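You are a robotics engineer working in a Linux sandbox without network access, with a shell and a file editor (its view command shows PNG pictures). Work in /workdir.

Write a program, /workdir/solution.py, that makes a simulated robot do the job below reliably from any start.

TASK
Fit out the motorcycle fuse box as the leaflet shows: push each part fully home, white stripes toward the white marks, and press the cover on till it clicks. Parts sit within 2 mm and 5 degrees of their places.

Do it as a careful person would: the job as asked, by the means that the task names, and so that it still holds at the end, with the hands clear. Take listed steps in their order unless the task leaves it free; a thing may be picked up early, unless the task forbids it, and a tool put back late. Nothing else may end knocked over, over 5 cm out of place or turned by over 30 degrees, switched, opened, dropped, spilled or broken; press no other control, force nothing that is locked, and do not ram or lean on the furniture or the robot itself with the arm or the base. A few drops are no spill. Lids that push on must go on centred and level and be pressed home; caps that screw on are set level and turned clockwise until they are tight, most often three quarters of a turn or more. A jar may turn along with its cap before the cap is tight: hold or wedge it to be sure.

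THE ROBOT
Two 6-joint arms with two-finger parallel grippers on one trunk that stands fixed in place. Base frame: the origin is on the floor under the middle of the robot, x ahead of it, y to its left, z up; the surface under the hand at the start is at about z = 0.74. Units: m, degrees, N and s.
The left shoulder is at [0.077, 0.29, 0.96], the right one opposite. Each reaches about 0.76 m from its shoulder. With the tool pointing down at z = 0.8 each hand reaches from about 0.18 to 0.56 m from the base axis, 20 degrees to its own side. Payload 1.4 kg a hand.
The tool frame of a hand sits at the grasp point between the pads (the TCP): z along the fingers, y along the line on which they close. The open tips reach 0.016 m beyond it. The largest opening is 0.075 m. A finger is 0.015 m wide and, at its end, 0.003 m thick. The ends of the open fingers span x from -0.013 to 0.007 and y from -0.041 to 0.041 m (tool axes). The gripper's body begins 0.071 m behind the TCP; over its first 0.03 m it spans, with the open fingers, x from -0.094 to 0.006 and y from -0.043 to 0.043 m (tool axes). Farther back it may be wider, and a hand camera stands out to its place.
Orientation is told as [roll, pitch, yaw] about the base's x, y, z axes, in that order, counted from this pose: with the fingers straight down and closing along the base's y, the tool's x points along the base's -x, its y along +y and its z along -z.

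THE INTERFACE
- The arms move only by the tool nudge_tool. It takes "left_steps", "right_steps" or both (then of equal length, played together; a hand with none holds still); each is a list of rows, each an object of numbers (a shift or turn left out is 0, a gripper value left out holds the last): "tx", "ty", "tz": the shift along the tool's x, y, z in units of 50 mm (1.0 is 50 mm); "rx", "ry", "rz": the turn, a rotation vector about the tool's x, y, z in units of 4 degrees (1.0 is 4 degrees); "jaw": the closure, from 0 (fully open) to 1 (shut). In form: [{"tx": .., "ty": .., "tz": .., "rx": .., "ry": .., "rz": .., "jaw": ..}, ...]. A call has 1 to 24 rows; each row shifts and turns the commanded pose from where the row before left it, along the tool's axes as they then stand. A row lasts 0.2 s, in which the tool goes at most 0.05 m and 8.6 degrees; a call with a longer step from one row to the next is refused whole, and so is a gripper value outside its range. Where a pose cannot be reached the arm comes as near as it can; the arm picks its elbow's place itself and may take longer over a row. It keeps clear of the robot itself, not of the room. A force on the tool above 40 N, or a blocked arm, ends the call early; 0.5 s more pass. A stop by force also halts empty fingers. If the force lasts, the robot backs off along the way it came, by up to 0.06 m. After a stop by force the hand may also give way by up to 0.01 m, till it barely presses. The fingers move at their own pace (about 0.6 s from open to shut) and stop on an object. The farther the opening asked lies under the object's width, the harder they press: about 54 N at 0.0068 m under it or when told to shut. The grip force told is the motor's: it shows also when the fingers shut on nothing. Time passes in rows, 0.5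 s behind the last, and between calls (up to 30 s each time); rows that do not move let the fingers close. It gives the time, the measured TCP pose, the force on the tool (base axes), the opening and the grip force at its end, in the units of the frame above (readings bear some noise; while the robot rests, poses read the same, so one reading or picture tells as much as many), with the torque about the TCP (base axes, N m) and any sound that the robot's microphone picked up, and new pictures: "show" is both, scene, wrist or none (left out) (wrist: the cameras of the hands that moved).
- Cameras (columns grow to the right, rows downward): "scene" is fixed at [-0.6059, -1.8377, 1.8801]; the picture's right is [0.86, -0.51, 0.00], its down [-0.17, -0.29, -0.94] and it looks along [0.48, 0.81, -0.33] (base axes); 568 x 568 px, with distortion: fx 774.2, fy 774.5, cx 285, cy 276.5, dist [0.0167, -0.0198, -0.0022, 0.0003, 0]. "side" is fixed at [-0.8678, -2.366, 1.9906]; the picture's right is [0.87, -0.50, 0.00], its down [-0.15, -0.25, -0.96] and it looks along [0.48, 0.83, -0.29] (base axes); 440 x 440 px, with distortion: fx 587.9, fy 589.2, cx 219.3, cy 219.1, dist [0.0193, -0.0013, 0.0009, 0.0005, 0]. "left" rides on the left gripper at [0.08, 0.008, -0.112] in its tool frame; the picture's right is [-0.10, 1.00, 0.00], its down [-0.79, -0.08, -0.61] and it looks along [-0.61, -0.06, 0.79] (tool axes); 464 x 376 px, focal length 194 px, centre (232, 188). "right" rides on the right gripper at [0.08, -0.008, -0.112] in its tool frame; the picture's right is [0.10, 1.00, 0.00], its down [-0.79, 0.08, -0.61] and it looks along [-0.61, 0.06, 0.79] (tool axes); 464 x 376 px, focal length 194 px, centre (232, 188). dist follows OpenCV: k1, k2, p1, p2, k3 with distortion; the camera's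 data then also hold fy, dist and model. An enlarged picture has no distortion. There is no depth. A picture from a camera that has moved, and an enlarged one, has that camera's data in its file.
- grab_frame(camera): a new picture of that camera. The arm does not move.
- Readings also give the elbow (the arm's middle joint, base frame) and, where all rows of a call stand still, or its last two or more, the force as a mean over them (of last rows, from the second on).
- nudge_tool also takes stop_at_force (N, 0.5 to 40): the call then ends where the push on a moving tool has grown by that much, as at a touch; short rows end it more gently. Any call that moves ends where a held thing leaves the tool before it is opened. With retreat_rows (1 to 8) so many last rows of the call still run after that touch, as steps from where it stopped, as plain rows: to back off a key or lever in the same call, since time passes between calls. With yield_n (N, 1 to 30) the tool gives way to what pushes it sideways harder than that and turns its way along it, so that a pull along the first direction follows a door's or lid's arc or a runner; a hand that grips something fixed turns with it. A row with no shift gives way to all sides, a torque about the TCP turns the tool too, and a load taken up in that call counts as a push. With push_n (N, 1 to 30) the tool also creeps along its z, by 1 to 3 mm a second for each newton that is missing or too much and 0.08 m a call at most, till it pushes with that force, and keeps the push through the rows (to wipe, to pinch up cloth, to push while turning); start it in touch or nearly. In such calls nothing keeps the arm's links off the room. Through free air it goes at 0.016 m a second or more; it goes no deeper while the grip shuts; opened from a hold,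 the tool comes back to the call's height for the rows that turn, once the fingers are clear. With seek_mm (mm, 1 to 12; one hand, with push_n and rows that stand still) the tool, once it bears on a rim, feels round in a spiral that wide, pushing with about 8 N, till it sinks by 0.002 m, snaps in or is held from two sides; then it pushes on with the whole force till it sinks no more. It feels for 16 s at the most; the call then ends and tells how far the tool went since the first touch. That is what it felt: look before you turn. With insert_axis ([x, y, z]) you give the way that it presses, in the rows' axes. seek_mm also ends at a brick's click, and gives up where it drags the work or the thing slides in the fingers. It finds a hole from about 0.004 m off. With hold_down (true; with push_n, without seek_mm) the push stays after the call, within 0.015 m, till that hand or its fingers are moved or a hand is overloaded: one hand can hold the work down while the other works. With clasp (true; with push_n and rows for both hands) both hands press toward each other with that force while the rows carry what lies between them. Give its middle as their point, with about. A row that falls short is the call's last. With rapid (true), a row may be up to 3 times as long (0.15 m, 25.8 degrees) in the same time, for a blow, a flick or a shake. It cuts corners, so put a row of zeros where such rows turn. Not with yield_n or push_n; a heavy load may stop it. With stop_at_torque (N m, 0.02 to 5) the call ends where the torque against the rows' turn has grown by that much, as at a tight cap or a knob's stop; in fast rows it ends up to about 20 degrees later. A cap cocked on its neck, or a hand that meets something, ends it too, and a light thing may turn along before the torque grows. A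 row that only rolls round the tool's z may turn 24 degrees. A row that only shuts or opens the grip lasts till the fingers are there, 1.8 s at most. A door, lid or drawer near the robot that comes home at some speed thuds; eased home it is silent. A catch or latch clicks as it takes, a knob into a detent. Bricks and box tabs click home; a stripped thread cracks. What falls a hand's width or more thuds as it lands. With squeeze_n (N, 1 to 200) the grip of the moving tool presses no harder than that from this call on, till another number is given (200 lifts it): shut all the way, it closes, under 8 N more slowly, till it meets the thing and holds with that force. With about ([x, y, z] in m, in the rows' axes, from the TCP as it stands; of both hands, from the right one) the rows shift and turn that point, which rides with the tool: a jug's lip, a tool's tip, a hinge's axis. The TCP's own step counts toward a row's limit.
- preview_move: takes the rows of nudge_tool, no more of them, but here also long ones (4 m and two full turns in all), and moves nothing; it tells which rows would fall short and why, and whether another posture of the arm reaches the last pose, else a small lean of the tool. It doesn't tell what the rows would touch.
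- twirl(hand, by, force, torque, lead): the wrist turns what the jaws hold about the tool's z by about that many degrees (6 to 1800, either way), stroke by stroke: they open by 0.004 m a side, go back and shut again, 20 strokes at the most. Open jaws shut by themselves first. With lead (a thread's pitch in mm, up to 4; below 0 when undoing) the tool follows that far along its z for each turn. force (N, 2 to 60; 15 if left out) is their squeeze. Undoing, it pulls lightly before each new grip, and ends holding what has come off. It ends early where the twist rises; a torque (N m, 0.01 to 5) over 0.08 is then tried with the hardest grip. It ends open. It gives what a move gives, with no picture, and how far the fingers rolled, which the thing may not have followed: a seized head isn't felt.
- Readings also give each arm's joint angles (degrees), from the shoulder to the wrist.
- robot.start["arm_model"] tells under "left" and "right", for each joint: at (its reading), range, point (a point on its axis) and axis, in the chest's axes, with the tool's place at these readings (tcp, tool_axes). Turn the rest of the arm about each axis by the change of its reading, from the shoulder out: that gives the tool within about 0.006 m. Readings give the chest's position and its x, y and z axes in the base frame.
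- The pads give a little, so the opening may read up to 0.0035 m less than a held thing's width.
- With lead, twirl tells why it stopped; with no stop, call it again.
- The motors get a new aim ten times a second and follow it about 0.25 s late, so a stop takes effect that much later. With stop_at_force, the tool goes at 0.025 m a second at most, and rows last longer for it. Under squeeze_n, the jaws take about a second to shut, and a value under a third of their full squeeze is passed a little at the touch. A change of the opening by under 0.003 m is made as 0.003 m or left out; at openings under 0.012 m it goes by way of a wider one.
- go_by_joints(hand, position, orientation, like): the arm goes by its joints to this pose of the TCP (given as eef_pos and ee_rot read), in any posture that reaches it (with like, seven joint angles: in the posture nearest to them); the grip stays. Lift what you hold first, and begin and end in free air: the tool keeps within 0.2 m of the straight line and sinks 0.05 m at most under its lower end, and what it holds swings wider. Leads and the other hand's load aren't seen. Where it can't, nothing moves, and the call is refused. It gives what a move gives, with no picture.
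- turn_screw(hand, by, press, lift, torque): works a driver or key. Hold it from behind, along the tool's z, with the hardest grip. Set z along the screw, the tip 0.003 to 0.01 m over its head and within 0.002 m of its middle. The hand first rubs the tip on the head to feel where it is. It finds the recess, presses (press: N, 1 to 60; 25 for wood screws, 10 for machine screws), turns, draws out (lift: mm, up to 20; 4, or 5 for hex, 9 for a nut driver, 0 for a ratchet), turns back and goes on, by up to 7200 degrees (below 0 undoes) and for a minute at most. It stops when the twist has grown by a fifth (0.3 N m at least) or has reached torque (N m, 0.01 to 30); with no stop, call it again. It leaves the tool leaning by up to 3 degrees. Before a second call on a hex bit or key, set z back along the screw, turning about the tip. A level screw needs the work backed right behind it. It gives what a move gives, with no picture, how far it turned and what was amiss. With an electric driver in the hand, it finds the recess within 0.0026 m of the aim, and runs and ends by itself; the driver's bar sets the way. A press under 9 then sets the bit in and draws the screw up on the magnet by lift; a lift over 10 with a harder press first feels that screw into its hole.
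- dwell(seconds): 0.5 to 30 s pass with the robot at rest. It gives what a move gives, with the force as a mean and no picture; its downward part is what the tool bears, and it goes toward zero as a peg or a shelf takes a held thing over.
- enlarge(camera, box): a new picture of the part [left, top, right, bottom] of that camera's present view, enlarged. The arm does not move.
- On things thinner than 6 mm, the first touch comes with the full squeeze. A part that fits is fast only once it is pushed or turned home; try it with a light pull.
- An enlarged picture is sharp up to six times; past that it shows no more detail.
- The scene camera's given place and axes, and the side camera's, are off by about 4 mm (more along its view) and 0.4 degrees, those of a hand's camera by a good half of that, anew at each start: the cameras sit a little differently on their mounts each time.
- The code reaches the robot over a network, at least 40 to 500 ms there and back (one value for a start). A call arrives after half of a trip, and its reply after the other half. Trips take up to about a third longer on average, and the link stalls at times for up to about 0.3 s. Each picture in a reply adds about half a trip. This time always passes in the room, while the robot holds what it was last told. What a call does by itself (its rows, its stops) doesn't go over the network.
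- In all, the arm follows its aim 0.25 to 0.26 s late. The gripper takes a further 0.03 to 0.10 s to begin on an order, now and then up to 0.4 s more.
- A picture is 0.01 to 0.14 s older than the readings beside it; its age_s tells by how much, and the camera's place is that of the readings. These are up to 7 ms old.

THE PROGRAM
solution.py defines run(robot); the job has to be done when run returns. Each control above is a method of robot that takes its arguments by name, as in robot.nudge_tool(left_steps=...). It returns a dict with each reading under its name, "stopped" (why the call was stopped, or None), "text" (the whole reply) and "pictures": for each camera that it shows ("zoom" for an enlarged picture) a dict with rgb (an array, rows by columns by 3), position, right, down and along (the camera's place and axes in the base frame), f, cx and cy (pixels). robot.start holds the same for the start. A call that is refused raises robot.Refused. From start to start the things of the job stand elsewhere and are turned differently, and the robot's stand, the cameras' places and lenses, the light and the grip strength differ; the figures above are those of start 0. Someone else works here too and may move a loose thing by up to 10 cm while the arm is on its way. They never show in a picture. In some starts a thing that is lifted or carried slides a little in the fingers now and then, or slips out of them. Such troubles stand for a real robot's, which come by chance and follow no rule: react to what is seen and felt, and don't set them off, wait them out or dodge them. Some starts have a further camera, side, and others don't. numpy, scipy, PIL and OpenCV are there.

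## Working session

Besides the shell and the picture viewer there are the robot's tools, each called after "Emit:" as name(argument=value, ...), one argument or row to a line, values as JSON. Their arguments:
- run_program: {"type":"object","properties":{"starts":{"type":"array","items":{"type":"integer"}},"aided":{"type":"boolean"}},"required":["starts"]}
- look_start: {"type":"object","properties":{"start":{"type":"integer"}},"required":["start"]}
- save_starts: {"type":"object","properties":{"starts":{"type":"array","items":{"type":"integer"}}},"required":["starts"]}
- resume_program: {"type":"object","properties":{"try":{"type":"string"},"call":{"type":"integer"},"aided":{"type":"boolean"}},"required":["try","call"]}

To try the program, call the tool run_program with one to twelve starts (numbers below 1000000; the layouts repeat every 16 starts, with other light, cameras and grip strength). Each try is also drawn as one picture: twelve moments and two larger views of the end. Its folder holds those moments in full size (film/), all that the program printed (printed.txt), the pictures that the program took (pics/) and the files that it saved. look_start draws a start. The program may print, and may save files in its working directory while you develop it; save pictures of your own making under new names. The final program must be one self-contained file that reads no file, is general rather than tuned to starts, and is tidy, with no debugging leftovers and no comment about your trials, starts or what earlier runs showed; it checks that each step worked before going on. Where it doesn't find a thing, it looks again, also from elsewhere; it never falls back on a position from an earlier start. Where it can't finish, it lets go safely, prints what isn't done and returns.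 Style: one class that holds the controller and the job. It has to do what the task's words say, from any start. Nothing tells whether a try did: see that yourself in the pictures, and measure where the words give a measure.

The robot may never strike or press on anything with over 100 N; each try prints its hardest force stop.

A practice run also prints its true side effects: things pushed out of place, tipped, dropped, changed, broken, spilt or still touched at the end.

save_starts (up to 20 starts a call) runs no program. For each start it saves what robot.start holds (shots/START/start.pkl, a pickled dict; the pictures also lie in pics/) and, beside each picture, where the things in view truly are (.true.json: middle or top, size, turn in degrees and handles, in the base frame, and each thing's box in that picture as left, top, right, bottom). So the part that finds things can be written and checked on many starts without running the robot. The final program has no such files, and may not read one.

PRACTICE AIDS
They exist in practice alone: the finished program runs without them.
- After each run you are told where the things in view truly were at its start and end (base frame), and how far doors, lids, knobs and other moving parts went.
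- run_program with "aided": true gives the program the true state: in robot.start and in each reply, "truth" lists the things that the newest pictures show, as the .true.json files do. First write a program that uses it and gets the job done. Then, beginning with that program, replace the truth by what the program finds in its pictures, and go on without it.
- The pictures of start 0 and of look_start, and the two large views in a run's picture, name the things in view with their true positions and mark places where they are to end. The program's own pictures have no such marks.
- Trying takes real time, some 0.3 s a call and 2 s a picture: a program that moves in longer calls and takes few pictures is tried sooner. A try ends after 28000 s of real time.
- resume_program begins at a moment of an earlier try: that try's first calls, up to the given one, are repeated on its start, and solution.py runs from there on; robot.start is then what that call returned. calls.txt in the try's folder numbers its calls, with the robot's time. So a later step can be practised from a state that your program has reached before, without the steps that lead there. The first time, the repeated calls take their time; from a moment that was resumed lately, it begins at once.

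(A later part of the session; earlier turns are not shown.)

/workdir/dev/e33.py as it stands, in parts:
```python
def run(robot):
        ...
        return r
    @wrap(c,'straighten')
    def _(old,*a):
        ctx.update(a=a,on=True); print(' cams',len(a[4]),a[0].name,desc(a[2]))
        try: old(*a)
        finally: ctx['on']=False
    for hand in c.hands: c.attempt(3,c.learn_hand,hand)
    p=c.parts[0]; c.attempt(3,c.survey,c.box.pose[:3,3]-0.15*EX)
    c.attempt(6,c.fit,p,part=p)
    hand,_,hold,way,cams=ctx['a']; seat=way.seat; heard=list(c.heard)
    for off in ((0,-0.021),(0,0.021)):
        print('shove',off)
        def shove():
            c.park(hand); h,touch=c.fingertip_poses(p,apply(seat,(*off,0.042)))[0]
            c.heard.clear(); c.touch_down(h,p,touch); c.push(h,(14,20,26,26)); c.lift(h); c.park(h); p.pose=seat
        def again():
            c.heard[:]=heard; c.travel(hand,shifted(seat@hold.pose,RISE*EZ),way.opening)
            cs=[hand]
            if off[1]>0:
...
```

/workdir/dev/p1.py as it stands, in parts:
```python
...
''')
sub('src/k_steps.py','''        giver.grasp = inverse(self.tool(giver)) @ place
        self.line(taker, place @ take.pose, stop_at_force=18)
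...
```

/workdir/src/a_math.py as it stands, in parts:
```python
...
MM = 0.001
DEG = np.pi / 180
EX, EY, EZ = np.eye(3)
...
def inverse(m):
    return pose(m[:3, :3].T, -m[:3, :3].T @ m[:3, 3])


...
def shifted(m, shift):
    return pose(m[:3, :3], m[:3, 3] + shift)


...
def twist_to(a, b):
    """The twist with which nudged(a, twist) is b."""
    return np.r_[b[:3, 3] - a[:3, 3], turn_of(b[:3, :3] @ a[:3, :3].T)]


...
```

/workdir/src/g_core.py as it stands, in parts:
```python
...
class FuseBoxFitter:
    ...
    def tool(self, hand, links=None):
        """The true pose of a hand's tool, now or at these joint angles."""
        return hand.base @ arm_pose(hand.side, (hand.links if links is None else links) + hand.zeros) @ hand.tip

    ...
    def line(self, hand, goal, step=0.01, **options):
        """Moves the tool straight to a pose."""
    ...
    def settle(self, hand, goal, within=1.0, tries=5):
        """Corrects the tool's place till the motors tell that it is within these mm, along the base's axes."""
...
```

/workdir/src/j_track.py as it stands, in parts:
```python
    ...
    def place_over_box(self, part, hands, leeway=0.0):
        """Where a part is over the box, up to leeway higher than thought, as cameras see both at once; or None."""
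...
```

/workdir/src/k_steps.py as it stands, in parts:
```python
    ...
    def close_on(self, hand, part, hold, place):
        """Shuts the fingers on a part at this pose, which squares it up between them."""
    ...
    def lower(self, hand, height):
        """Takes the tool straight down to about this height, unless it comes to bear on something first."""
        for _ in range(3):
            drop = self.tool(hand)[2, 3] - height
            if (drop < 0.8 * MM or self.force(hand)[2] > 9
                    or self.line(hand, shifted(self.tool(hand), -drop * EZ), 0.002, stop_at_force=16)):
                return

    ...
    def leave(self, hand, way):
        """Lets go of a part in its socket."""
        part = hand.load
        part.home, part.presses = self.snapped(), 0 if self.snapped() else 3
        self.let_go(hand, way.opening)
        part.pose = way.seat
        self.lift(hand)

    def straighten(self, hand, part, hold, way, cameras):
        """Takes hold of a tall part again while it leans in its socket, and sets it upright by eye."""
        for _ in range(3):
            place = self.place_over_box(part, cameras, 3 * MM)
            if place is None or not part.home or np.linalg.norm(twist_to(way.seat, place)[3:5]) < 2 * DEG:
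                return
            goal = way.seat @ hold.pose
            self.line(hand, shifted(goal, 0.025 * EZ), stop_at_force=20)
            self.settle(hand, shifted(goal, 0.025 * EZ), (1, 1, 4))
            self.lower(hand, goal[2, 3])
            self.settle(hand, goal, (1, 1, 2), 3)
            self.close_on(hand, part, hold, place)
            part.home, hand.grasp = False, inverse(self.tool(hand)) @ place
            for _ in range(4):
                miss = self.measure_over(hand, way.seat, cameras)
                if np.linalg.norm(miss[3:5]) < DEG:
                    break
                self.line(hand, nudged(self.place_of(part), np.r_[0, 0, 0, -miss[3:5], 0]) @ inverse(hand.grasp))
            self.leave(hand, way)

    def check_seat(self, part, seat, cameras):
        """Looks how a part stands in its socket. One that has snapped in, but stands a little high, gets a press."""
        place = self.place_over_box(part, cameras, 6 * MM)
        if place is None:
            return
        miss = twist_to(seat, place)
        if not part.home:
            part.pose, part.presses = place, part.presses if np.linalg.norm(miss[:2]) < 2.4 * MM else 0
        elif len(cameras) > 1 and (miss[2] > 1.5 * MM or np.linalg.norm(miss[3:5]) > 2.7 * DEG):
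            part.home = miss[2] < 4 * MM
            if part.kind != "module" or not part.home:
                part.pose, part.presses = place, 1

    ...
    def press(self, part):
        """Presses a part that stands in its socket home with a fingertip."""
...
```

Emit:
run_program(
  starts=[199,194,198],
  aided=true,
)

```text
start 199: the program ran to its end; ended at 523 s after 325 calls; force stops 2, the hardest at 41 N; side effects: none; picture: runs/056_start199/film.png
truly, at the start (base frame, m): red blade fuse middle [0.551, 0.095, 0.742], turned -38.0 degrees; green blade fuse middle [0.623, 0.106, 0.742], turned -33.0 degrees; blue blade fuse middle [0.485, 0.319, 0.742], turned -52.0 degrees; orange blade fuse middle [0.36, 0.194, 0.742], turned 46.0 degrees; yellow blade fuse middle [0.518, 0.133, 0.742], turned 118.0 degrees; purple blade fuse middle [0.691, 0.062, 0.742], turned 97.0 degrees; black relay middle [0.329, -0.209, 0.754], turned 33.0 degrees; black relay middle [0.682, -0.103, 0.754], turned 122.0 degrees; black relay middle [0.69, -0.3, 0.754], turned -45.0 degrees; flasher can middle [0.302, 0.261, 0.755], turned -141.0 degrees; ignition module middle [0.38, -0.353, 0.752], turned -168.0 degrees; brown diode middle [0.484, 0.078, 0.746], turned 55.0 degrees; clear fuse cover middle [0.382, -0.046, 0.752], turned 108.0 degrees; fuse holder middle [0.535, 0.21, 0.748], turned -90.0 degrees; relay holder middle [0.545, -0.35, 0.748], turned -90.0 degrees
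truly, at the end (base frame, m): red blade fuse middle [0.551, 0.095, 0.742], turned -38.0 degrees; green blade fuse middle [0.623, 0.106, 0.742], turned -33.0 degrees; blue blade fuse middle [0.485, 0.319, 0.742], turned -52.0 degrees; orange blade fuse middle [0.36, 0.194, 0.742], turned 46.0 degrees; yellow blade fuse middle [0.518, 0.133, 0.742], turned 118.0 degrees; purple blade fuse middle [0.691, 0.062, 0.742], turned 97.0 degrees; black relay middle [0.329, -0.209, 0.754], turned 33.0 degrees; black relay middle [0.682, -0.103, 0.754], turned 122.0 degrees; black relay middle [0.69, -0.3, 0.754], turned -45.0 degrees; flasher can middle [0.302, 0.261, 0.755], turned -141.0 degrees; ignition module middle [0.612, -0.028, 0.794], turned -90.0 degrees; brown diode middle [0.484, 0.078, 0.746], turned 55.0 degrees; clear fuse cover middle [0.368, 0.023, 0.752], turned 108.0 degrees; relay holder middle [0.545, -0.35, 0.748], turned -90.0 degrees; fuse holder middle [0.535, 0.21, 0.748], turned -90.0 degrees
 cams 2 left c[0 1 0] z[0.7 0 -0.7] a218 p[-2  1 42]
   free [0.2 -0.1 1.1 1.2 -1.4] [614 -31 791] 1 [0 0 -1]
shove (0, -0.021)
 cams 1 left c[0 1 0] z[0.7 0 -0.7] a218 p[-2  1 42]
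   free [0.4 -0.1 0.9 1 -1.4] [614 -31 791] 1 [-3 2 0]
shove (0, 0.021)
 cams 2 left c[0 1 0] z[0.7 0 -0.7] a218 p[-2  1 42]
   free [-0.3 0 1 -0.2 -2.4] [613 -30 791] 2 [-3 2 0]
   held [-0.2 0.1 0.9 -0.3 -2.7] [613 -30 791] 2 [0 -1 2]
   held [0.3 -0.1 1.6 0.1 -1.8] [614 -30 791] 0 [-4 2 0]
again: out of reach
park: stopped in row 3 (left hand): the force on the tool passed its limit at 40 N (the readings are from after the stop)

start 194: the program crashed; ended at 725 s after 467 calls; force stops 5, the hardest at 42 N; side effects: wf module is still touched; picture: runs/056_start194/film.png
truly, at the start (base frame, m): red blade fuse middle [0.442, 0.268, 0.742], turned -10.0 degrees; green blade fuse middle [0.408, 0.051, 0.742], turned -174.0 degrees; blue blade fuse middle [0.465, 0.16, 0.742], turned 180.0 degrees; orange blade fuse middle [0.638, 0.343, 0.742], turned -160.0 degrees; purple blade fuse middle [0.458, -0.159, 0.742], turned 179.0 degrees; black relay middle [0.488, -0.462, 0.754], turned -63.0 degrees; black relay middle [0.566, -0.23, 0.754], turned 162.0 degrees; black relay middle [0.492, -0.522, 0.754], turned 133.0 degrees; flasher can middle [0.358, 0.14, 0.755], turned -78.0 degrees; ignition module middle [0.737, -0.292, 0.752], turned -22.0 degrees; brown diode middle [0.464, 0.211, 0.746], turned -116.0 degrees; clear fuse cover middle [0.384, -0.153, 0.752], turned 93.0 degrees; fuse holder middle [0.585, 0.21, 0.748], turned -90.0 degrees; relay holder middle [0.595, -0.35, 0.748], turned -90.0 degrees
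truly, at the end (base frame, m): red blade fuse middle [0.442, 0.268, 0.742], turned -10.0 degrees; green blade fuse middle [0.408, 0.051, 0.742], turned -174.0 degrees; blue blade fuse middle [0.465, 0.16, 0.742], turned 180.0 degrees; yellow blade fuse middle [0.706, 0.176, 0.742], turned -38.0 degrees; purple blade fuse middle [0.458, -0.159, 0.742], turned 179.0 degrees; black relay middle [0.488, -0.462, 0.754], turned -63.0 degrees; black relay middle [0.566, -0.23, 0.754], turned 162.0 degrees; black relay middle [0.492, -0.522, 0.754], turned 133.0 degrees; flasher can middle [0.358, 0.14, 0.755], turned -78.0 degrees; ignition module middle [0.667, -0.026, 0.843], turned -89.0 degrees; brown diode middle [0.464, 0.211, 0.746], turned -116.0 degrees; clear fuse cover middle [0.384, -0.153, 0.752], turned 93.0 degrees; leaflet middle [0.86, 0.108, 0.873], turned -95.0 degrees; relay holder middle [0.595, -0.35, 0.748], turned -90.0 degrees; fuse holder middle [0.585, 0.21, 0.748], turned -90.0 degrees; parts box middle [0.91, -0.43, 0.79], turned -80.0 degrees
ignition module: stopped in row 5 (left hand): the held thing left the tool
ignition module: it does not go down
ignition module: it does not go down
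ignition module: stopped in row 3 (left hand): the force on the tool passed its limit at 40 N (the readings are from after the stop)
ignition module: it does not go down
ignition module: stopped in row 3 (left hand): the force on the tool passed its limit at 40 N (the readings are from after the stop)
Traceback (most recent call last):
  File "solution.py", line 2478, in run
    hand,_,hold,way,cams=ctx['a']; seat=way.seat; heard=list(c.heard)
                         ~~~^^^^^
KeyError: 'a'

start 198: the program ran to its end; ended at 574 s after 303 calls; force stops 2, the hardest at 42 N; side effects: none; picture: runs/056_start198/film.png
truly, at the start (base frame, m): red blade fuse middle [0.368, 0.273, 0.742], turned 74.0 degrees; green blade fuse middle [0.418, 0.151, 0.742], turned -67.0 degrees; blue blade fuse middle [0.417, 0.037, 0.742], turned 89.0 degrees; yellow blade fuse middle [0.487, 0.313, 0.742], turned 163.0 degrees; purple blade fuse middle [0.641, 0.1, 0.742], turned 51.0 degrees; black relay middle [0.372, -0.279, 0.754], turned -150.0 degrees; black relay middle [0.727, -0.275, 0.754], turned -38.0 degrees; black relay middle [0.493, -0.234, 0.754], turned -65.0 degrees; flasher can middle [0.695, 0.07, 0.755], turned 86.0 degrees; ignition module middle [0.541, -0.215, 0.754], turned 112.0 degrees; brown diode middle [0.527, 0.098, 0.746], turned -169.0 degrees; clear fuse cover middle [0.322, -0.076, 0.752], turned 43.0 degrees; fuse holder middle [0.535, 0.21, 0.748], turned -90.0 degrees; relay holder middle [0.545, -0.35, 0.748], turned -90.0 degrees
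truly, at the end (base frame, m): red blade fuse middle [0.368, 0.273, 0.742], turned 74.0 degrees; green blade fuse middle [0.418, 0.151, 0.742], turned -67.0 degrees; blue blade fuse middle [0.417, 0.037, 0.742], turned 89.0 degrees; yellow blade fuse middle [0.487, 0.313, 0.742], turned 163.0 degrees; purple blade fuse middle [0.641, 0.1, 0.742], turned 51.0 degrees; black relay middle [0.372, -0.279, 0.754], turned -150.0 degrees; black relay middle [0.727, -0.275, 0.754], turned -38.0 degrees; black relay middle [0.493, -0.234, 0.754], turned -65.0 degrees; flasher can middle [0.695, 0.07, 0.755], turned 86.0 degrees; ignition module middle [0.612, -0.028, 0.794], turned -90.0 degrees; brown diode middle [0.527, 0.098, 0.746], turned -169.0 degrees; clear fuse cover middle [0.322, -0.076, 0.752], turned 43.0 degrees; relay holder middle [0.545, -0.35, 0.748], turned -90.0 degrees; fuse holder middle [0.535, 0.21, 0.748], turned -90.0 degrees
 cams 2 left c[0 1 0] z[0.8 0 -0.7] a206 p[-2  3 42]
   free [0.2 -0.1 1.3 1.3 -0.4] [614 -31 791] 1 [1 0 -1]
shove (0, -0.021)
 cams 1 left c[0 1 0] z[0.8 0 -0.7] a206 p[-2  3 42]
   free [0.4 -0.2 1 1.7 -0.5] [614 -31 791] 2 [-4 2 0]
shove (0, 0.021)
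 cams 1 left c[0 1 0] z[0.8 0 -0.7] a206 p[-2  3 42]
   free [-0.1 0.1 0.7 0.1 -3.2] [613 -30 791] 3 [-4 3 0]
   held [-0.1 0.2 1 -0.3 -3.3] [613 -30 791] 3 [0 0 2]
   held [0.9 0 2 -0.2 -2.5] [614 -30 791] 0 [-4 2 0]
again: out of reach
park: stopped in row 3 (left hand): the force on the tool passed its limit at 40 N (the readings are from after the stop)
```

```bash
cd /workdir && python3 - <<'E'
import re
s=open('src/k_steps.py').read()
a=s.index('    def straighten('); b=s.index('    def check_seat(')
s=s[:a]+'''    def straighten(self, hand, part, hold, way, cameras):
        """While a tall part leans in its socket, takes hold of it again as it stands and turns it upright."""
        for _ in range(3):
            place = self.place_over_box(part, cameras, 3 * MM)
            if place is None or not part.home or np.linalg.norm(twist_to(way.seat, place)[3:5]) < 2.2 * DEG:
                return
            goal = place @ hold.pose
            self.line(hand, shifted(goal, 0.025 * EZ), stop_at_force=20)
            self.settle(hand, shifted(goal, 0.025 * EZ), (1, 1, 4))
            self.lower(hand, goal[2, 3])
            self.settle(hand, goal, (1, 1, 2), 3)
            self.close_on(hand, part, hold, place)
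            with contextlib.suppress(Trouble):
                self.line(hand, way.seat @ inverse(place) @ self.tool(hand))
            self.leave(hand, way)

'''+s[b:]
open('src/k_steps.py','w').write(s)
E
awk '/> insert/{f=1} f' runs/056_start194/trace.txt | grep -v "place_o\|settle\|^##" | cut -c1-150 | head -100
```

```text
> insert @228 left c[0 1 0] z[0.9 0 -0.5] a356 p[-11  -1  23] 2.7 [-35 75 -45 4 29 -16]
  over [-1.2 -4 33.1 -0.6 -1.7 0.5]
  over [-0.6 1.2 10.1 -0.2 -0.8 -1]
  over [-0.9 1.7 11.5 0.3 0.2 -0.1]
  over [-1.2 -0.2 10.6 0 0.4 -1]
  over [0.4 -0.1 13.7 -0.1 -1.1 1]
  over [2.8 1.5 6.4 0.7 -2.1 2.1]
  over [-2.3 0.4 12.3 0.1 -0.2 -0.2]
  over [-2 -0.4 10.5 0.3 0.1 -0.2]
  over [-1.6 -1.6 13 -0.1 -0.4 -0.3]
  over [-2.3 -0.8 10.4 -0.2 0.4 -0.3]
  over [-0.7 -2 14.7 -0.6 0.3 0.1]
  over [6 -4.9 10.2 -1.6 -1.5 0]
  over [-2.8 1.3 10.4 0.1 -0.1 -0.1]
  over [-3.2 1.5 12.5 0.6 0 -0.7]
  over [-1.6 2.2 10.9 0 0.2 0.8]
  over [-1.1 0.1 14.6 -0.1 0.2 0.8]
  over [0.8 0.7 6.3 -0.4 -0.4 1.4]
  bear 14 [-13 5 18] [1.3 2.9 2.8 0.4 -0.6]
  bear 18 [-10 2 20] [0.7 3.1 1.8 1.3 -1.3]
  bear 22 [-11 4 24] [-1.8 3.6 -1.1 2.4 -1.3]
  bear 26 [-7 3 24] [-3.3 4.3 -4.2 3.7 -1.3]
  bear 30 [-5 3 26] [-5.4 6.1 -14.2 4.6 -1]
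  call 340 row 6 (left hand): the force on the tool passed its limit at 40 N (the readings are from after the stop); the commanded pose is now the mea
  bear 3 [-1 0 2] [1.9 1.7 4.7 4.1 -3.3]
  over [-0.2 -0.2 3.8 4.2 -3.8 1]
!! TROUBLE @344 ignition module it does not go down fit/carry_on/insert
  d075 check_g s0.69 n222 [1.7 3.3 -1.6 0 1.1 0.3]
> insert @348 left c[0 1 0] z[0.9 0 -0.5] a320 p[-12   0  24] 3.6 [-35 77 -51 12 29 -18]
  over [-2.5 4.2 26.4 0.9 0.3 -0.1]
  over [-0.6 -0.1 12.4 -0.2 0 0.1]
  over [1 -0.1 8.2 -0.4 -1 0.3]
  bear 14 [-12 4 17] [1.1 2.9 4.6 0.5 -1.6]
  bear 18 [-8 2 17] [0.6 3 0.5 1.5 -1.6]
  bear 22 [-6 3 22] [-2.1 4.2 -7.2 2.3 -1.5]
  bear 26 [-8 5 27] [-3.9 5 -11.7 2.8 -0.8]
  bear 30 [-7 3 29] [-5.4 6.7 -17.3 3.1 -0.6]
  bear 34 [-10 6 35] [-6.1 7.1 -20 3.5 -0.3]
  call 375 row 3 (left hand): the force on the tool passed its limit at 41 N (the readings are from after the stop); the commanded pose is now the mea
  bear 3 [0 -1 3] [3.7 3 3.5 2.7 -3.4]
  over None
  d084 check_g s0.56 n150 [-0.6 0.1 -1.7 -0.4 3.5 0.1]
!! TROUBLE @380 ignition module it does not go down fit/carry_on/insert
  d085 check_g s0.55 n228 [0.1 0.2 0.8 0 -2 -0.2]
  d086 check_g s0.55 n228 [0.2 0.2 0.9 0 -2.4 -0.3]
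  call 386 row 3 (left hand): the force on the tool passed its limit at 40 N (the readings are from after the stop); the commanded pose is now the mea
!! TROUBLE @386 ignition module stopped in row 3 (left hand): the force on the tool passed its limit at 40 N (the readings are from after the stop); t
  d087 check_g s0.76 n219 [1.5 0.4 0.5 0 -2.5 0.7]
> insert @390 left c[0 1 0] z[0.9 0 -0.5] a346 p[-12   0  23] 5.5 [-34 77 -51 12 28 -18]
  over [-1.5 2.2 28.8 1.1 -0.7 -0.4]
  over [-1.4 -0.3 12.4 0.1 -0.5 -0.6]
  over [1 2.3 12.3 0.1 -0.5 0.3]
  over [-1.6 -0.3 11.6 0.2 -0.5 -0.1]
  over [-0.4 0 11.1 -0.4 -0.7 -0.1]
  over [10 -2.1 9.9 -1.6 -2.6 1]
  over [-1.9 0.8 10.3 0 0.2 -0.8]
  over [1 0.8 6.2 0 -0.5 -0.4]
  bear 14 [-9 1 16] [1.4 2 3.6 1.2 -1.1]
  bear 18 [-8 3 16] [0.7 0.7 -0.1 1.8 -1]
  bear 22 [-10 5 25] [-2.6 1.9 -8.2 2.4 -0.2]
  bear 26 [-9 5 26] [-4.3 2.3 -10.6 2.7 0]
  bear 30 [-7 4 28] [-6.4 4.4 -17.7 3.1 0.4]
  bear 34 [-11 7 36] [-6.6 6 -21 3.4 0.4]
  call 454 row 3 (left hand): the force on the tool passed its limit at 42 N (the readings are from after the stop); the commanded pose is now the mea
  bear 3 [1 -1 0] [3 1.7 2.3 2 -2.8]
  over [2.9 1.5 -0.4 2.5 -2.8 0.8]
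!! TROUBLE @458 ignition module it does not go down fit/carry_on/insert
  d106 check_g s0.46 n229 [-1.3 0.9 3.6 -0.4 5.6 -0.6]
  d107 check_g s0.47 n224 [-1.7 1.2 3.5 -0.4 6.3 1.3]
  call 464 row 3 (left hand): the force on the tool passed its limit at 40 N (the readings are from after the stop); the commanded pose is now the mea
!! TROUBLE @464 ignition module stopped in row 3 (left hand): the force on the tool passed its limit at 40 N (the readings are from after the stop); t
```

```bash
cd /workdir && sed -i 's/c.attempt(6,c.fit,p,part=p)/c.attempt(10,c.fit,p,part=p)/; s/for off in ((0,-0.021),(0,0.021)):/for off in ((0,0.021),(0.004,-0.021),(-0.004,0.015)):/' dev/e33.py && ./mk dev/dbg.py dev/e20.py dev/e33.py
```

```text
(no output)
```

Emit:
run_program(
  starts=[199,194,198,193],
  aided=true,
)

```text
start 199: the program ran to its end; ended at 568 s after 359 calls; force stops 1, the hardest at 41 N; side effects: none; picture: runs/057_start199/film.png
truly, at the start (base frame, m): red blade fuse middle [0.551, 0.095, 0.742], turned -38.0 degrees; green blade fuse middle [0.623, 0.106, 0.742], turned -33.0 degrees; blue blade fuse middle [0.485, 0.319, 0.742], turned -52.0 degrees; orange blade fuse middle [0.36, 0.194, 0.742], turned 46.0 degrees; yellow blade fuse middle [0.518, 0.133, 0.742], turned 118.0 degrees; purple blade fuse middle [0.691, 0.062, 0.742], turned 97.0 degrees; black relay middle [0.329, -0.209, 0.754], turned 33.0 degrees; black relay middle [0.682, -0.103, 0.754], turned 122.0 degrees; black relay middle [0.69, -0.3, 0.754], turned -45.0 degrees; flasher can middle [0.302, 0.261, 0.755], turned -141.0 degrees; ignition module middle [0.38, -0.353, 0.752], turned -168.0 degrees; brown diode middle [0.484, 0.078, 0.746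], turned 55.0 degrees; clear fuse cover middle [0.382, -0.046, 0.752], turned 108.0 degrees; fuse holder middle [0.535, 0.21, 0.748], turned -90.0 degrees; relay holder middle [0.545, -0.35, 0.748], turned -90.0 degrees
truly, at the end (base frame, m): red blade fuse middle [0.551, 0.095, 0.742], turned -38.0 degrees; green blade fuse middle [0.623, 0.106, 0.742], turned -33.0 degrees; blue blade fuse middle [0.485, 0.319, 0.742], turned -52.0 degrees; orange blade fuse middle [0.36, 0.194, 0.742], turned 46.0 degrees; yellow blade fuse middle [0.518, 0.133, 0.742], turned 118.0 degrees; purple blade fuse middle [0.691, 0.062, 0.742], turned 97.0 degrees; black relay middle [0.329, -0.209, 0.754], turned 33.0 degrees; black relay middle [0.682, -0.103, 0.754], turned 122.0 degrees; black relay middle [0.69, -0.3, 0.754], turned -45.0 degrees; flasher can middle [0.302, 0.261, 0.755], turned -141.0 degrees; ignition module middle [0.614, -0.03, 0.791], turned -90.0 degrees; brown diode middle [0.484, 0.078, 0.746], turned 55.0 degrees; clear fuse cover middle [0.382, -0.046, 0.752], turned 108.0 degrees; relay holder middle [0.545, -0.35, 0.748], turned -90.0 degrees; fuse holder middle [0.535, 0.21, 0.748], turned -90.0 degrees
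 cams 2 left c[0 1 0] z[0.7 0 -0.7] a223 p[-3  2 41]
   free [0.2 -0.2 1.4 2.1 -0.5] [614 -31 791] 2 [-1 0 -1]
shove (0, 0.021)
 cams 2 left c[0 1 0] z[0.7 0 -0.7] a223 p[-3  2 41]
   free [-0.3 0.1 1.1 -0.1 -2.6] [613 -30 791] 2 [-3 2 0]
   free [0 0.1 1.4 -0.5 -0.3] [614 -30 791] 1 [0 0 -1]
shove (0.004, -0.021)
 cams 1 left c[0 1 0] z[0.7 0 -0.7] a223 p[-3  2 41]
   free [0.3 -0.1 0.9 1.2 -0.9] [614 -31 791] 1 [-3 3 0]
shove (-0.004, 0.015)
 cams 2 left c[0 1 0] z[0.7 0 -0.7] a223 p[-3  2 41]
   free [-0.3 0.1 0.9 0.2 -2.9] [613 -30 791] 3 [-3 2 0]
   free [0 0 1.2 -0.1 0] [614 -30 791] 0 [1 -1 -1]

start 194: the program ran to its end; ended at 915 s after 480 calls; force stops 0; side effects: none; picture: runs/057_start194/film.png
truly, at the start (base frame, m): red blade fuse middle [0.442, 0.268, 0.742], turned -10.0 degrees; green blade fuse middle [0.408, 0.051, 0.742], turned -174.0 degrees; blue blade fuse middle [0.465, 0.16, 0.742], turned 180.0 degrees; orange blade fuse middle [0.638, 0.343, 0.742], turned -160.0 degrees; purple blade fuse middle [0.458, -0.159, 0.742], turned 179.0 degrees; black relay middle [0.488, -0.462, 0.754], turned -63.0 degrees; black relay middle [0.566, -0.23, 0.754], turned 162.0 degrees; black relay middle [0.492, -0.522, 0.754], turned 133.0 degrees; flasher can middle [0.358, 0.14, 0.755], turned -78.0 degrees; ignition module middle [0.737, -0.292, 0.752], turned -22.0 degrees; brown diode middle [0.464, 0.211, 0.746], turned -116.0 degrees; clear fuse cover middle [0.384, -0.153, 0.752], turned 93.0 degrees; fuse holder middle [0.585, 0.21, 0.748], turned -90.0 degrees; relay holder middle [0.595, -0.35, 0.748], turned -90.0 degrees
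truly, at the end (base frame, m): red blade fuse middle [0.442, 0.268, 0.742], turned -10.0 degrees; green blade fuse middle [0.408, 0.051, 0.742], turned -174.0 degrees; blue blade fuse middle [0.465, 0.16, 0.742], turned 180.0 degrees; orange blade fuse middle [0.638, 0.343, 0.742], turned -160.0 degrees; purple blade fuse middle [0.458, -0.159, 0.742], turned 179.0 degrees; black relay middle [0.488, -0.462, 0.754], turned -63.0 degrees; black relay middle [0.566, -0.23, 0.754], turned 162.0 degrees; black relay middle [0.492, -0.522, 0.754], turned 133.0 degrees; flasher can middle [0.358, 0.14, 0.755], turned -78.0 degrees; ignition module middle [0.664, -0.03, 0.79], turned -90.0 degrees; brown diode middle [0.464, 0.211, 0.746], turned -116.0 degrees; clear fuse cover middle [0.384, -0.153, 0.752], turned 93.0 degrees; relay holder middle [0.595, -0.35, 0.748], turned -90.0 degrees
ignition module: stopped in row 9 (right hand): the held thing left the tool
ignition module: the part is not where it was
 cams 1 right c[0 1 0] z[0.8 0 -0.6] a245 p[ 0 -1 40]
   free [1.9 -2.2 3.4 -0.4 -1.3] [664 -30 790] 1 [0 2 -1]
shove (0, 0.021)
 cams 1 right c[0 1 0] z[0.8 0 -0.6] a245 p[ 0 -1 40]
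   free [0.1 0 0.7 0 -3] [663 -30 791] 3 [-4 -2 0]
   free [0.7 0.2 1.1 -0.4 -0.8] [664 -30 791] 1 [0 0 -2]
shove (0.004, -0.021)
 cams 1 right c[0 1 0] z[0.8 0 -0.6] a245 p[ 0 -1 40]
   free [0.5 -0.2 1.1 1.6 -0.8] [664 -31 791] 2 [-4 -2 0]
shove (-0.004, 0.015)
 cams 1 right c[0 1 0] z[0.8 0 -0.6] a245 p[ 0 -1 40]
   free [0.3 0 0.6 -0.1 -2.2] [663 -30 790] 2 [-4 -2 0]
   free [0.6 0 0.9 0.4 -0.6] [664 -30 790] 0 [0 0 -1]

start 198: the program ran to its end; ended at 570 s after 302 calls; force stops 0; side effects: none; picture: runs/057_start198/film.png
truly, at the start (base frame, m): red blade fuse middle [0.368, 0.273, 0.742], turned 74.0 degrees; green blade fuse middle [0.418, 0.151, 0.742], turned -67.0 degrees; blue blade fuse middle [0.417, 0.037, 0.742], turned 89.0 degrees; yellow blade fuse middle [0.487, 0.313, 0.742], turned 163.0 degrees; purple blade fuse middle [0.641, 0.1, 0.742], turned 51.0 degrees; black relay middle [0.372, -0.279, 0.754], turned -150.0 degrees; black relay middle [0.727, -0.275, 0.754], turned -38.0 degrees; black relay middle [0.493, -0.234, 0.754], turned -65.0 degrees; flasher can middle [0.695, 0.07, 0.755], turned 86.0 degrees; ignition module middle [0.541, -0.215, 0.754], turned 112.0 degrees; brown diode middle [0.527, 0.098, 0.746], turned -169.0 degrees; clear fuse cover middle [0.322, -0.076, 0.752], turned 43.0 degrees; fuse holder middle [0.535, 0.21, 0.748], turned -90.0 degrees; relay holder middle [0.545, -0.35, 0.748], turned -90.0 degrees
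truly, at the end (base frame, m): red blade fuse middle [0.368, 0.273, 0.742], turned 74.0 degrees; green blade fuse middle [0.418, 0.151, 0.742], turned -67.0 degrees; blue blade fuse middle [0.417, 0.037, 0.742], turned 89.0 degrees; yellow blade fuse middle [0.487, 0.313, 0.742], turned 163.0 degrees; purple blade fuse middle [0.641, 0.1, 0.742], turned 51.0 degrees; black relay middle [0.372, -0.279, 0.754], turned -150.0 degrees; black relay middle [0.727, -0.275, 0.754], turned -38.0 degrees; black relay middle [0.493, -0.234, 0.754], turned -65.0 degrees; flasher can middle [0.695, 0.07, 0.755], turned 86.0 degrees; ignition module middle [0.613, -0.03, 0.79], turned -90.0 degrees; brown diode middle [0.527, 0.098, 0.746], turned -169.0 degrees; clear fuse cover middle [0.322, -0.076, 0.752], turned 43.0 degrees; relay holder middle [0.545, -0.35, 0.748], turned -90.0 degrees; fuse holder middle [0.535, 0.21, 0.748], turned -90.0 degrees
 cams 2 left c[0 1 0] z[0.7 0 -0.7] a219 p[-3  1 42]
   free [0.1 -0.1 0.8 1 -0.9] [614 -31 791] 1 [1 0 -1]
shove (0, 0.021)
 cams 1 left c[0 1 0] z[0.7 0 -0.7] a219 p[-3  1 42]
   free [-0.1 0.1 0.6 0.1 -2.7] [613 -30 791] 3 [-4 3 0]
   free [0.4 0 1 0.1 -0.6] [614 -30 791] 0 [1 -1 -1]
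shove (0.004, -0.021)
 cams 1 left c[0 1 0] z[0.7 0 -0.7] a219 p[-3  1 42]
   free [0.3 0 0.8 1.3 -0.5] [614 -31 791] 1 [-3 2 0]
shove (-0.004, 0.015)
 cams 1 left c[0 1 0] z[0.7 0 -0.7] a219 p[-3  1 42]
   free [-0.1 0.1 0.5 0 -2.2] [613 -30 790] 2 [-4 2 0]

start 193: the program ran to its end; ended at 489 s after 326 calls; force stops 1, the hardest at 42 N; side effects: none; picture: runs/057_start193/film.png
truly, at the start (base frame, m): red blade fuse middle [0.494, 0.194, 0.742], turned -45.0 degrees; green blade fuse middle [0.436, 0.206, 0.742], turned 146.0 degrees; blue blade fuse middle [0.435, 0.034, 0.742], turned -157.0 degrees; orange blade fuse middle [0.393, 0.008, 0.742], turned -108.0 degrees; yellow blade fuse middle [0.326, 0.086, 0.742], turned -91.0 degrees; purple blade fuse middle [0.588, 0.494, 0.742], turned -82.0 degrees; black relay middle [0.686, -0.206, 0.754], turned 66.0 degrees; black relay middle [0.689, 0.013, 0.754], turned -58.0 degrees; black relay middle [0.376, -0.327, 0.754], turned -136.0 degrees; flasher can middle [0.32, 0.161, 0.755], turned -173.0 degrees; ignition module middle [0.59, -0.25, 0.772], turned -90.0 degrees; brown diode middle [0.38, 0.358, 0.746], turned -161.0 degrees; clear fuse cover middle [0.356, -0.097, 0.752], turned -126.0 degrees; relay holder middle [0.545, -0.25, 0.748], turned -90.0 degrees; fuse holder middle [0.535, 0.31, 0.748], turned -90.0 degrees
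truly, at the end (base frame, m): red blade fuse middle [0.494, 0.194, 0.742], turned -45.0 degrees; green blade fuse middle [0.436, 0.206, 0.742], turned 146.0 degrees; blue blade fuse middle [0.435, 0.034, 0.742], turned -157.0 degrees; orange blade fuse middle [0.393, 0.008, 0.742], turned -108.0 degrees; yellow blade fuse middle [0.326, 0.086, 0.742], turned -91.0 degrees; purple blade fuse middle [0.588, 0.494, 0.742], turned -82.0 degrees; black relay middle [0.686, -0.206, 0.754], turned 66.0 degrees; black relay middle [0.689, 0.013, 0.754], turned -58.0 degrees; black relay middle [0.376, -0.327, 0.754], turned -136.0 degrees; flasher can middle [0.32, 0.161, 0.755], turned -173.0 degrees; ignition module middle [0.613, 0.07, 0.791], turned -90.0 degrees; brown diode middle [0.38, 0.358, 0.746], turned -161.0 degrees; clear fuse cover middle [0.356, -0.097, 0.752], turned -126.0 degrees; fuse holder middle [0.535, 0.31, 0.748], turned -90.0 degrees; relay holder middle [0.545, -0.25, 0.748], turned -90.0 degrees
ignition module: it does not go down
 cams 2 right c[0 1 0] z[0.8 0 -0.6] a516 p[-4 -1 25]
   free [0.4 -0.3 0.6 -0.9 -1.6] [613  70 791] 2 [1 4 -1]
shove (0, 0.021)
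 cams 2 right c[0 1 0] z[0.8 0 -0.6] a516 p[-4 -1 25]
   free [-0.2 0 0.6 -0.8 -1.6] [613  70 791] 2 [-3 -2 0]
shove (0.004, -0.021)
 cams 1 right c[0 1 0] z[0.8 0 -0.6] a516 p[-4 -1 25]
   free [0.2 -0.2 1 0.8 -1.7] [613  70 791] 2 [-3 -3 0]
shove (-0.004, 0.015)
shove: out of reach
again: there is no free way
```

```bash
cd /workdir && python3 - <<'E'
def rep(f,a,b):
    s=open(f).read(); assert s.count(a)==1,(f,a,s.count(a)); open(f,'w').write(s.replace(a,b))
rep('src/k_steps.py','''        """Looks how a part stands in its socket. One that has snapped in, but stands a little high, gets a press."""''',
'''        """Looks how a part stands in its socket. One that stands high gets a press, unless that would only rock it."""''')
E
./mk && python3 -c "import solution" && awk 'length>130' solution.py | wc -l && diff dev/solution_048.py solution.py; cp solution.py dev/solution_058.py; rm -rf dev/src_058; cp -r src dev/src_058; md5sum solution.py
```

```text
0
1983a1984
>         hold = hold_at(part, inverse(hand.grasp), hand.width)
1991a1993,2000
>         self.leave(hand, way)
>         if part.kind == "module":
>             self.straighten(hand, part, hold, way, cameras)
>         self.check_seat(part, way.seat, cameras)
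> 
>     def leave(self, hand, way):
>         """Lets go of a part in its socket."""
>         part = hand.load
1996c2005,2020
<         self.check_seat(part, way.seat, cameras)
---
> 
>     def straighten(self, hand, part, hold, way, cameras):
>         """While a tall part leans in its socket, takes hold of it again as it stands and turns it upright."""
>         for _ in range(3):
>             place = self.place_over_box(part, cameras, 3 * MM)
>             if place is None or not part.home or np.linalg.norm(twist_to(way.seat, place)[3:5]) < 2.2 * DEG:
>                 return
>             goal = place @ hold.pose
>             self.line(hand, shifted(goal, 0.025 * EZ), stop_at_force=20)
>             self.settle(hand, shifted(goal, 0.025 * EZ), (1, 1, 4))
>             self.lower(hand, goal[2, 3])
>             self.settle(hand, goal, (1, 1, 2), 3)
>             self.close_on(hand, part, hold, place)
>             with contextlib.suppress(Trouble):
>                 self.line(hand, way.seat @ inverse(place) @ self.tool(hand))
>             self.leave(hand, way)
1999c2023
<         """Looks how a part stands in its socket. One that has snapped in, but stands a little high, gets a press."""
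---
>         """Looks how a part stands in its socket. One that stands high gets a press, unless that would only rock it."""
2007c2031,2033
<             part.pose, part.presses, part.home = place, 1, miss[2] < 4 * MM
---
>             part.home = miss[2] < 4 * MM
>             if part.kind != "module" or not part.home:
>                 part.pose, part.presses = place, 1
ae15817f2588fe5b91aa0c58d13d7650  solution.py
```

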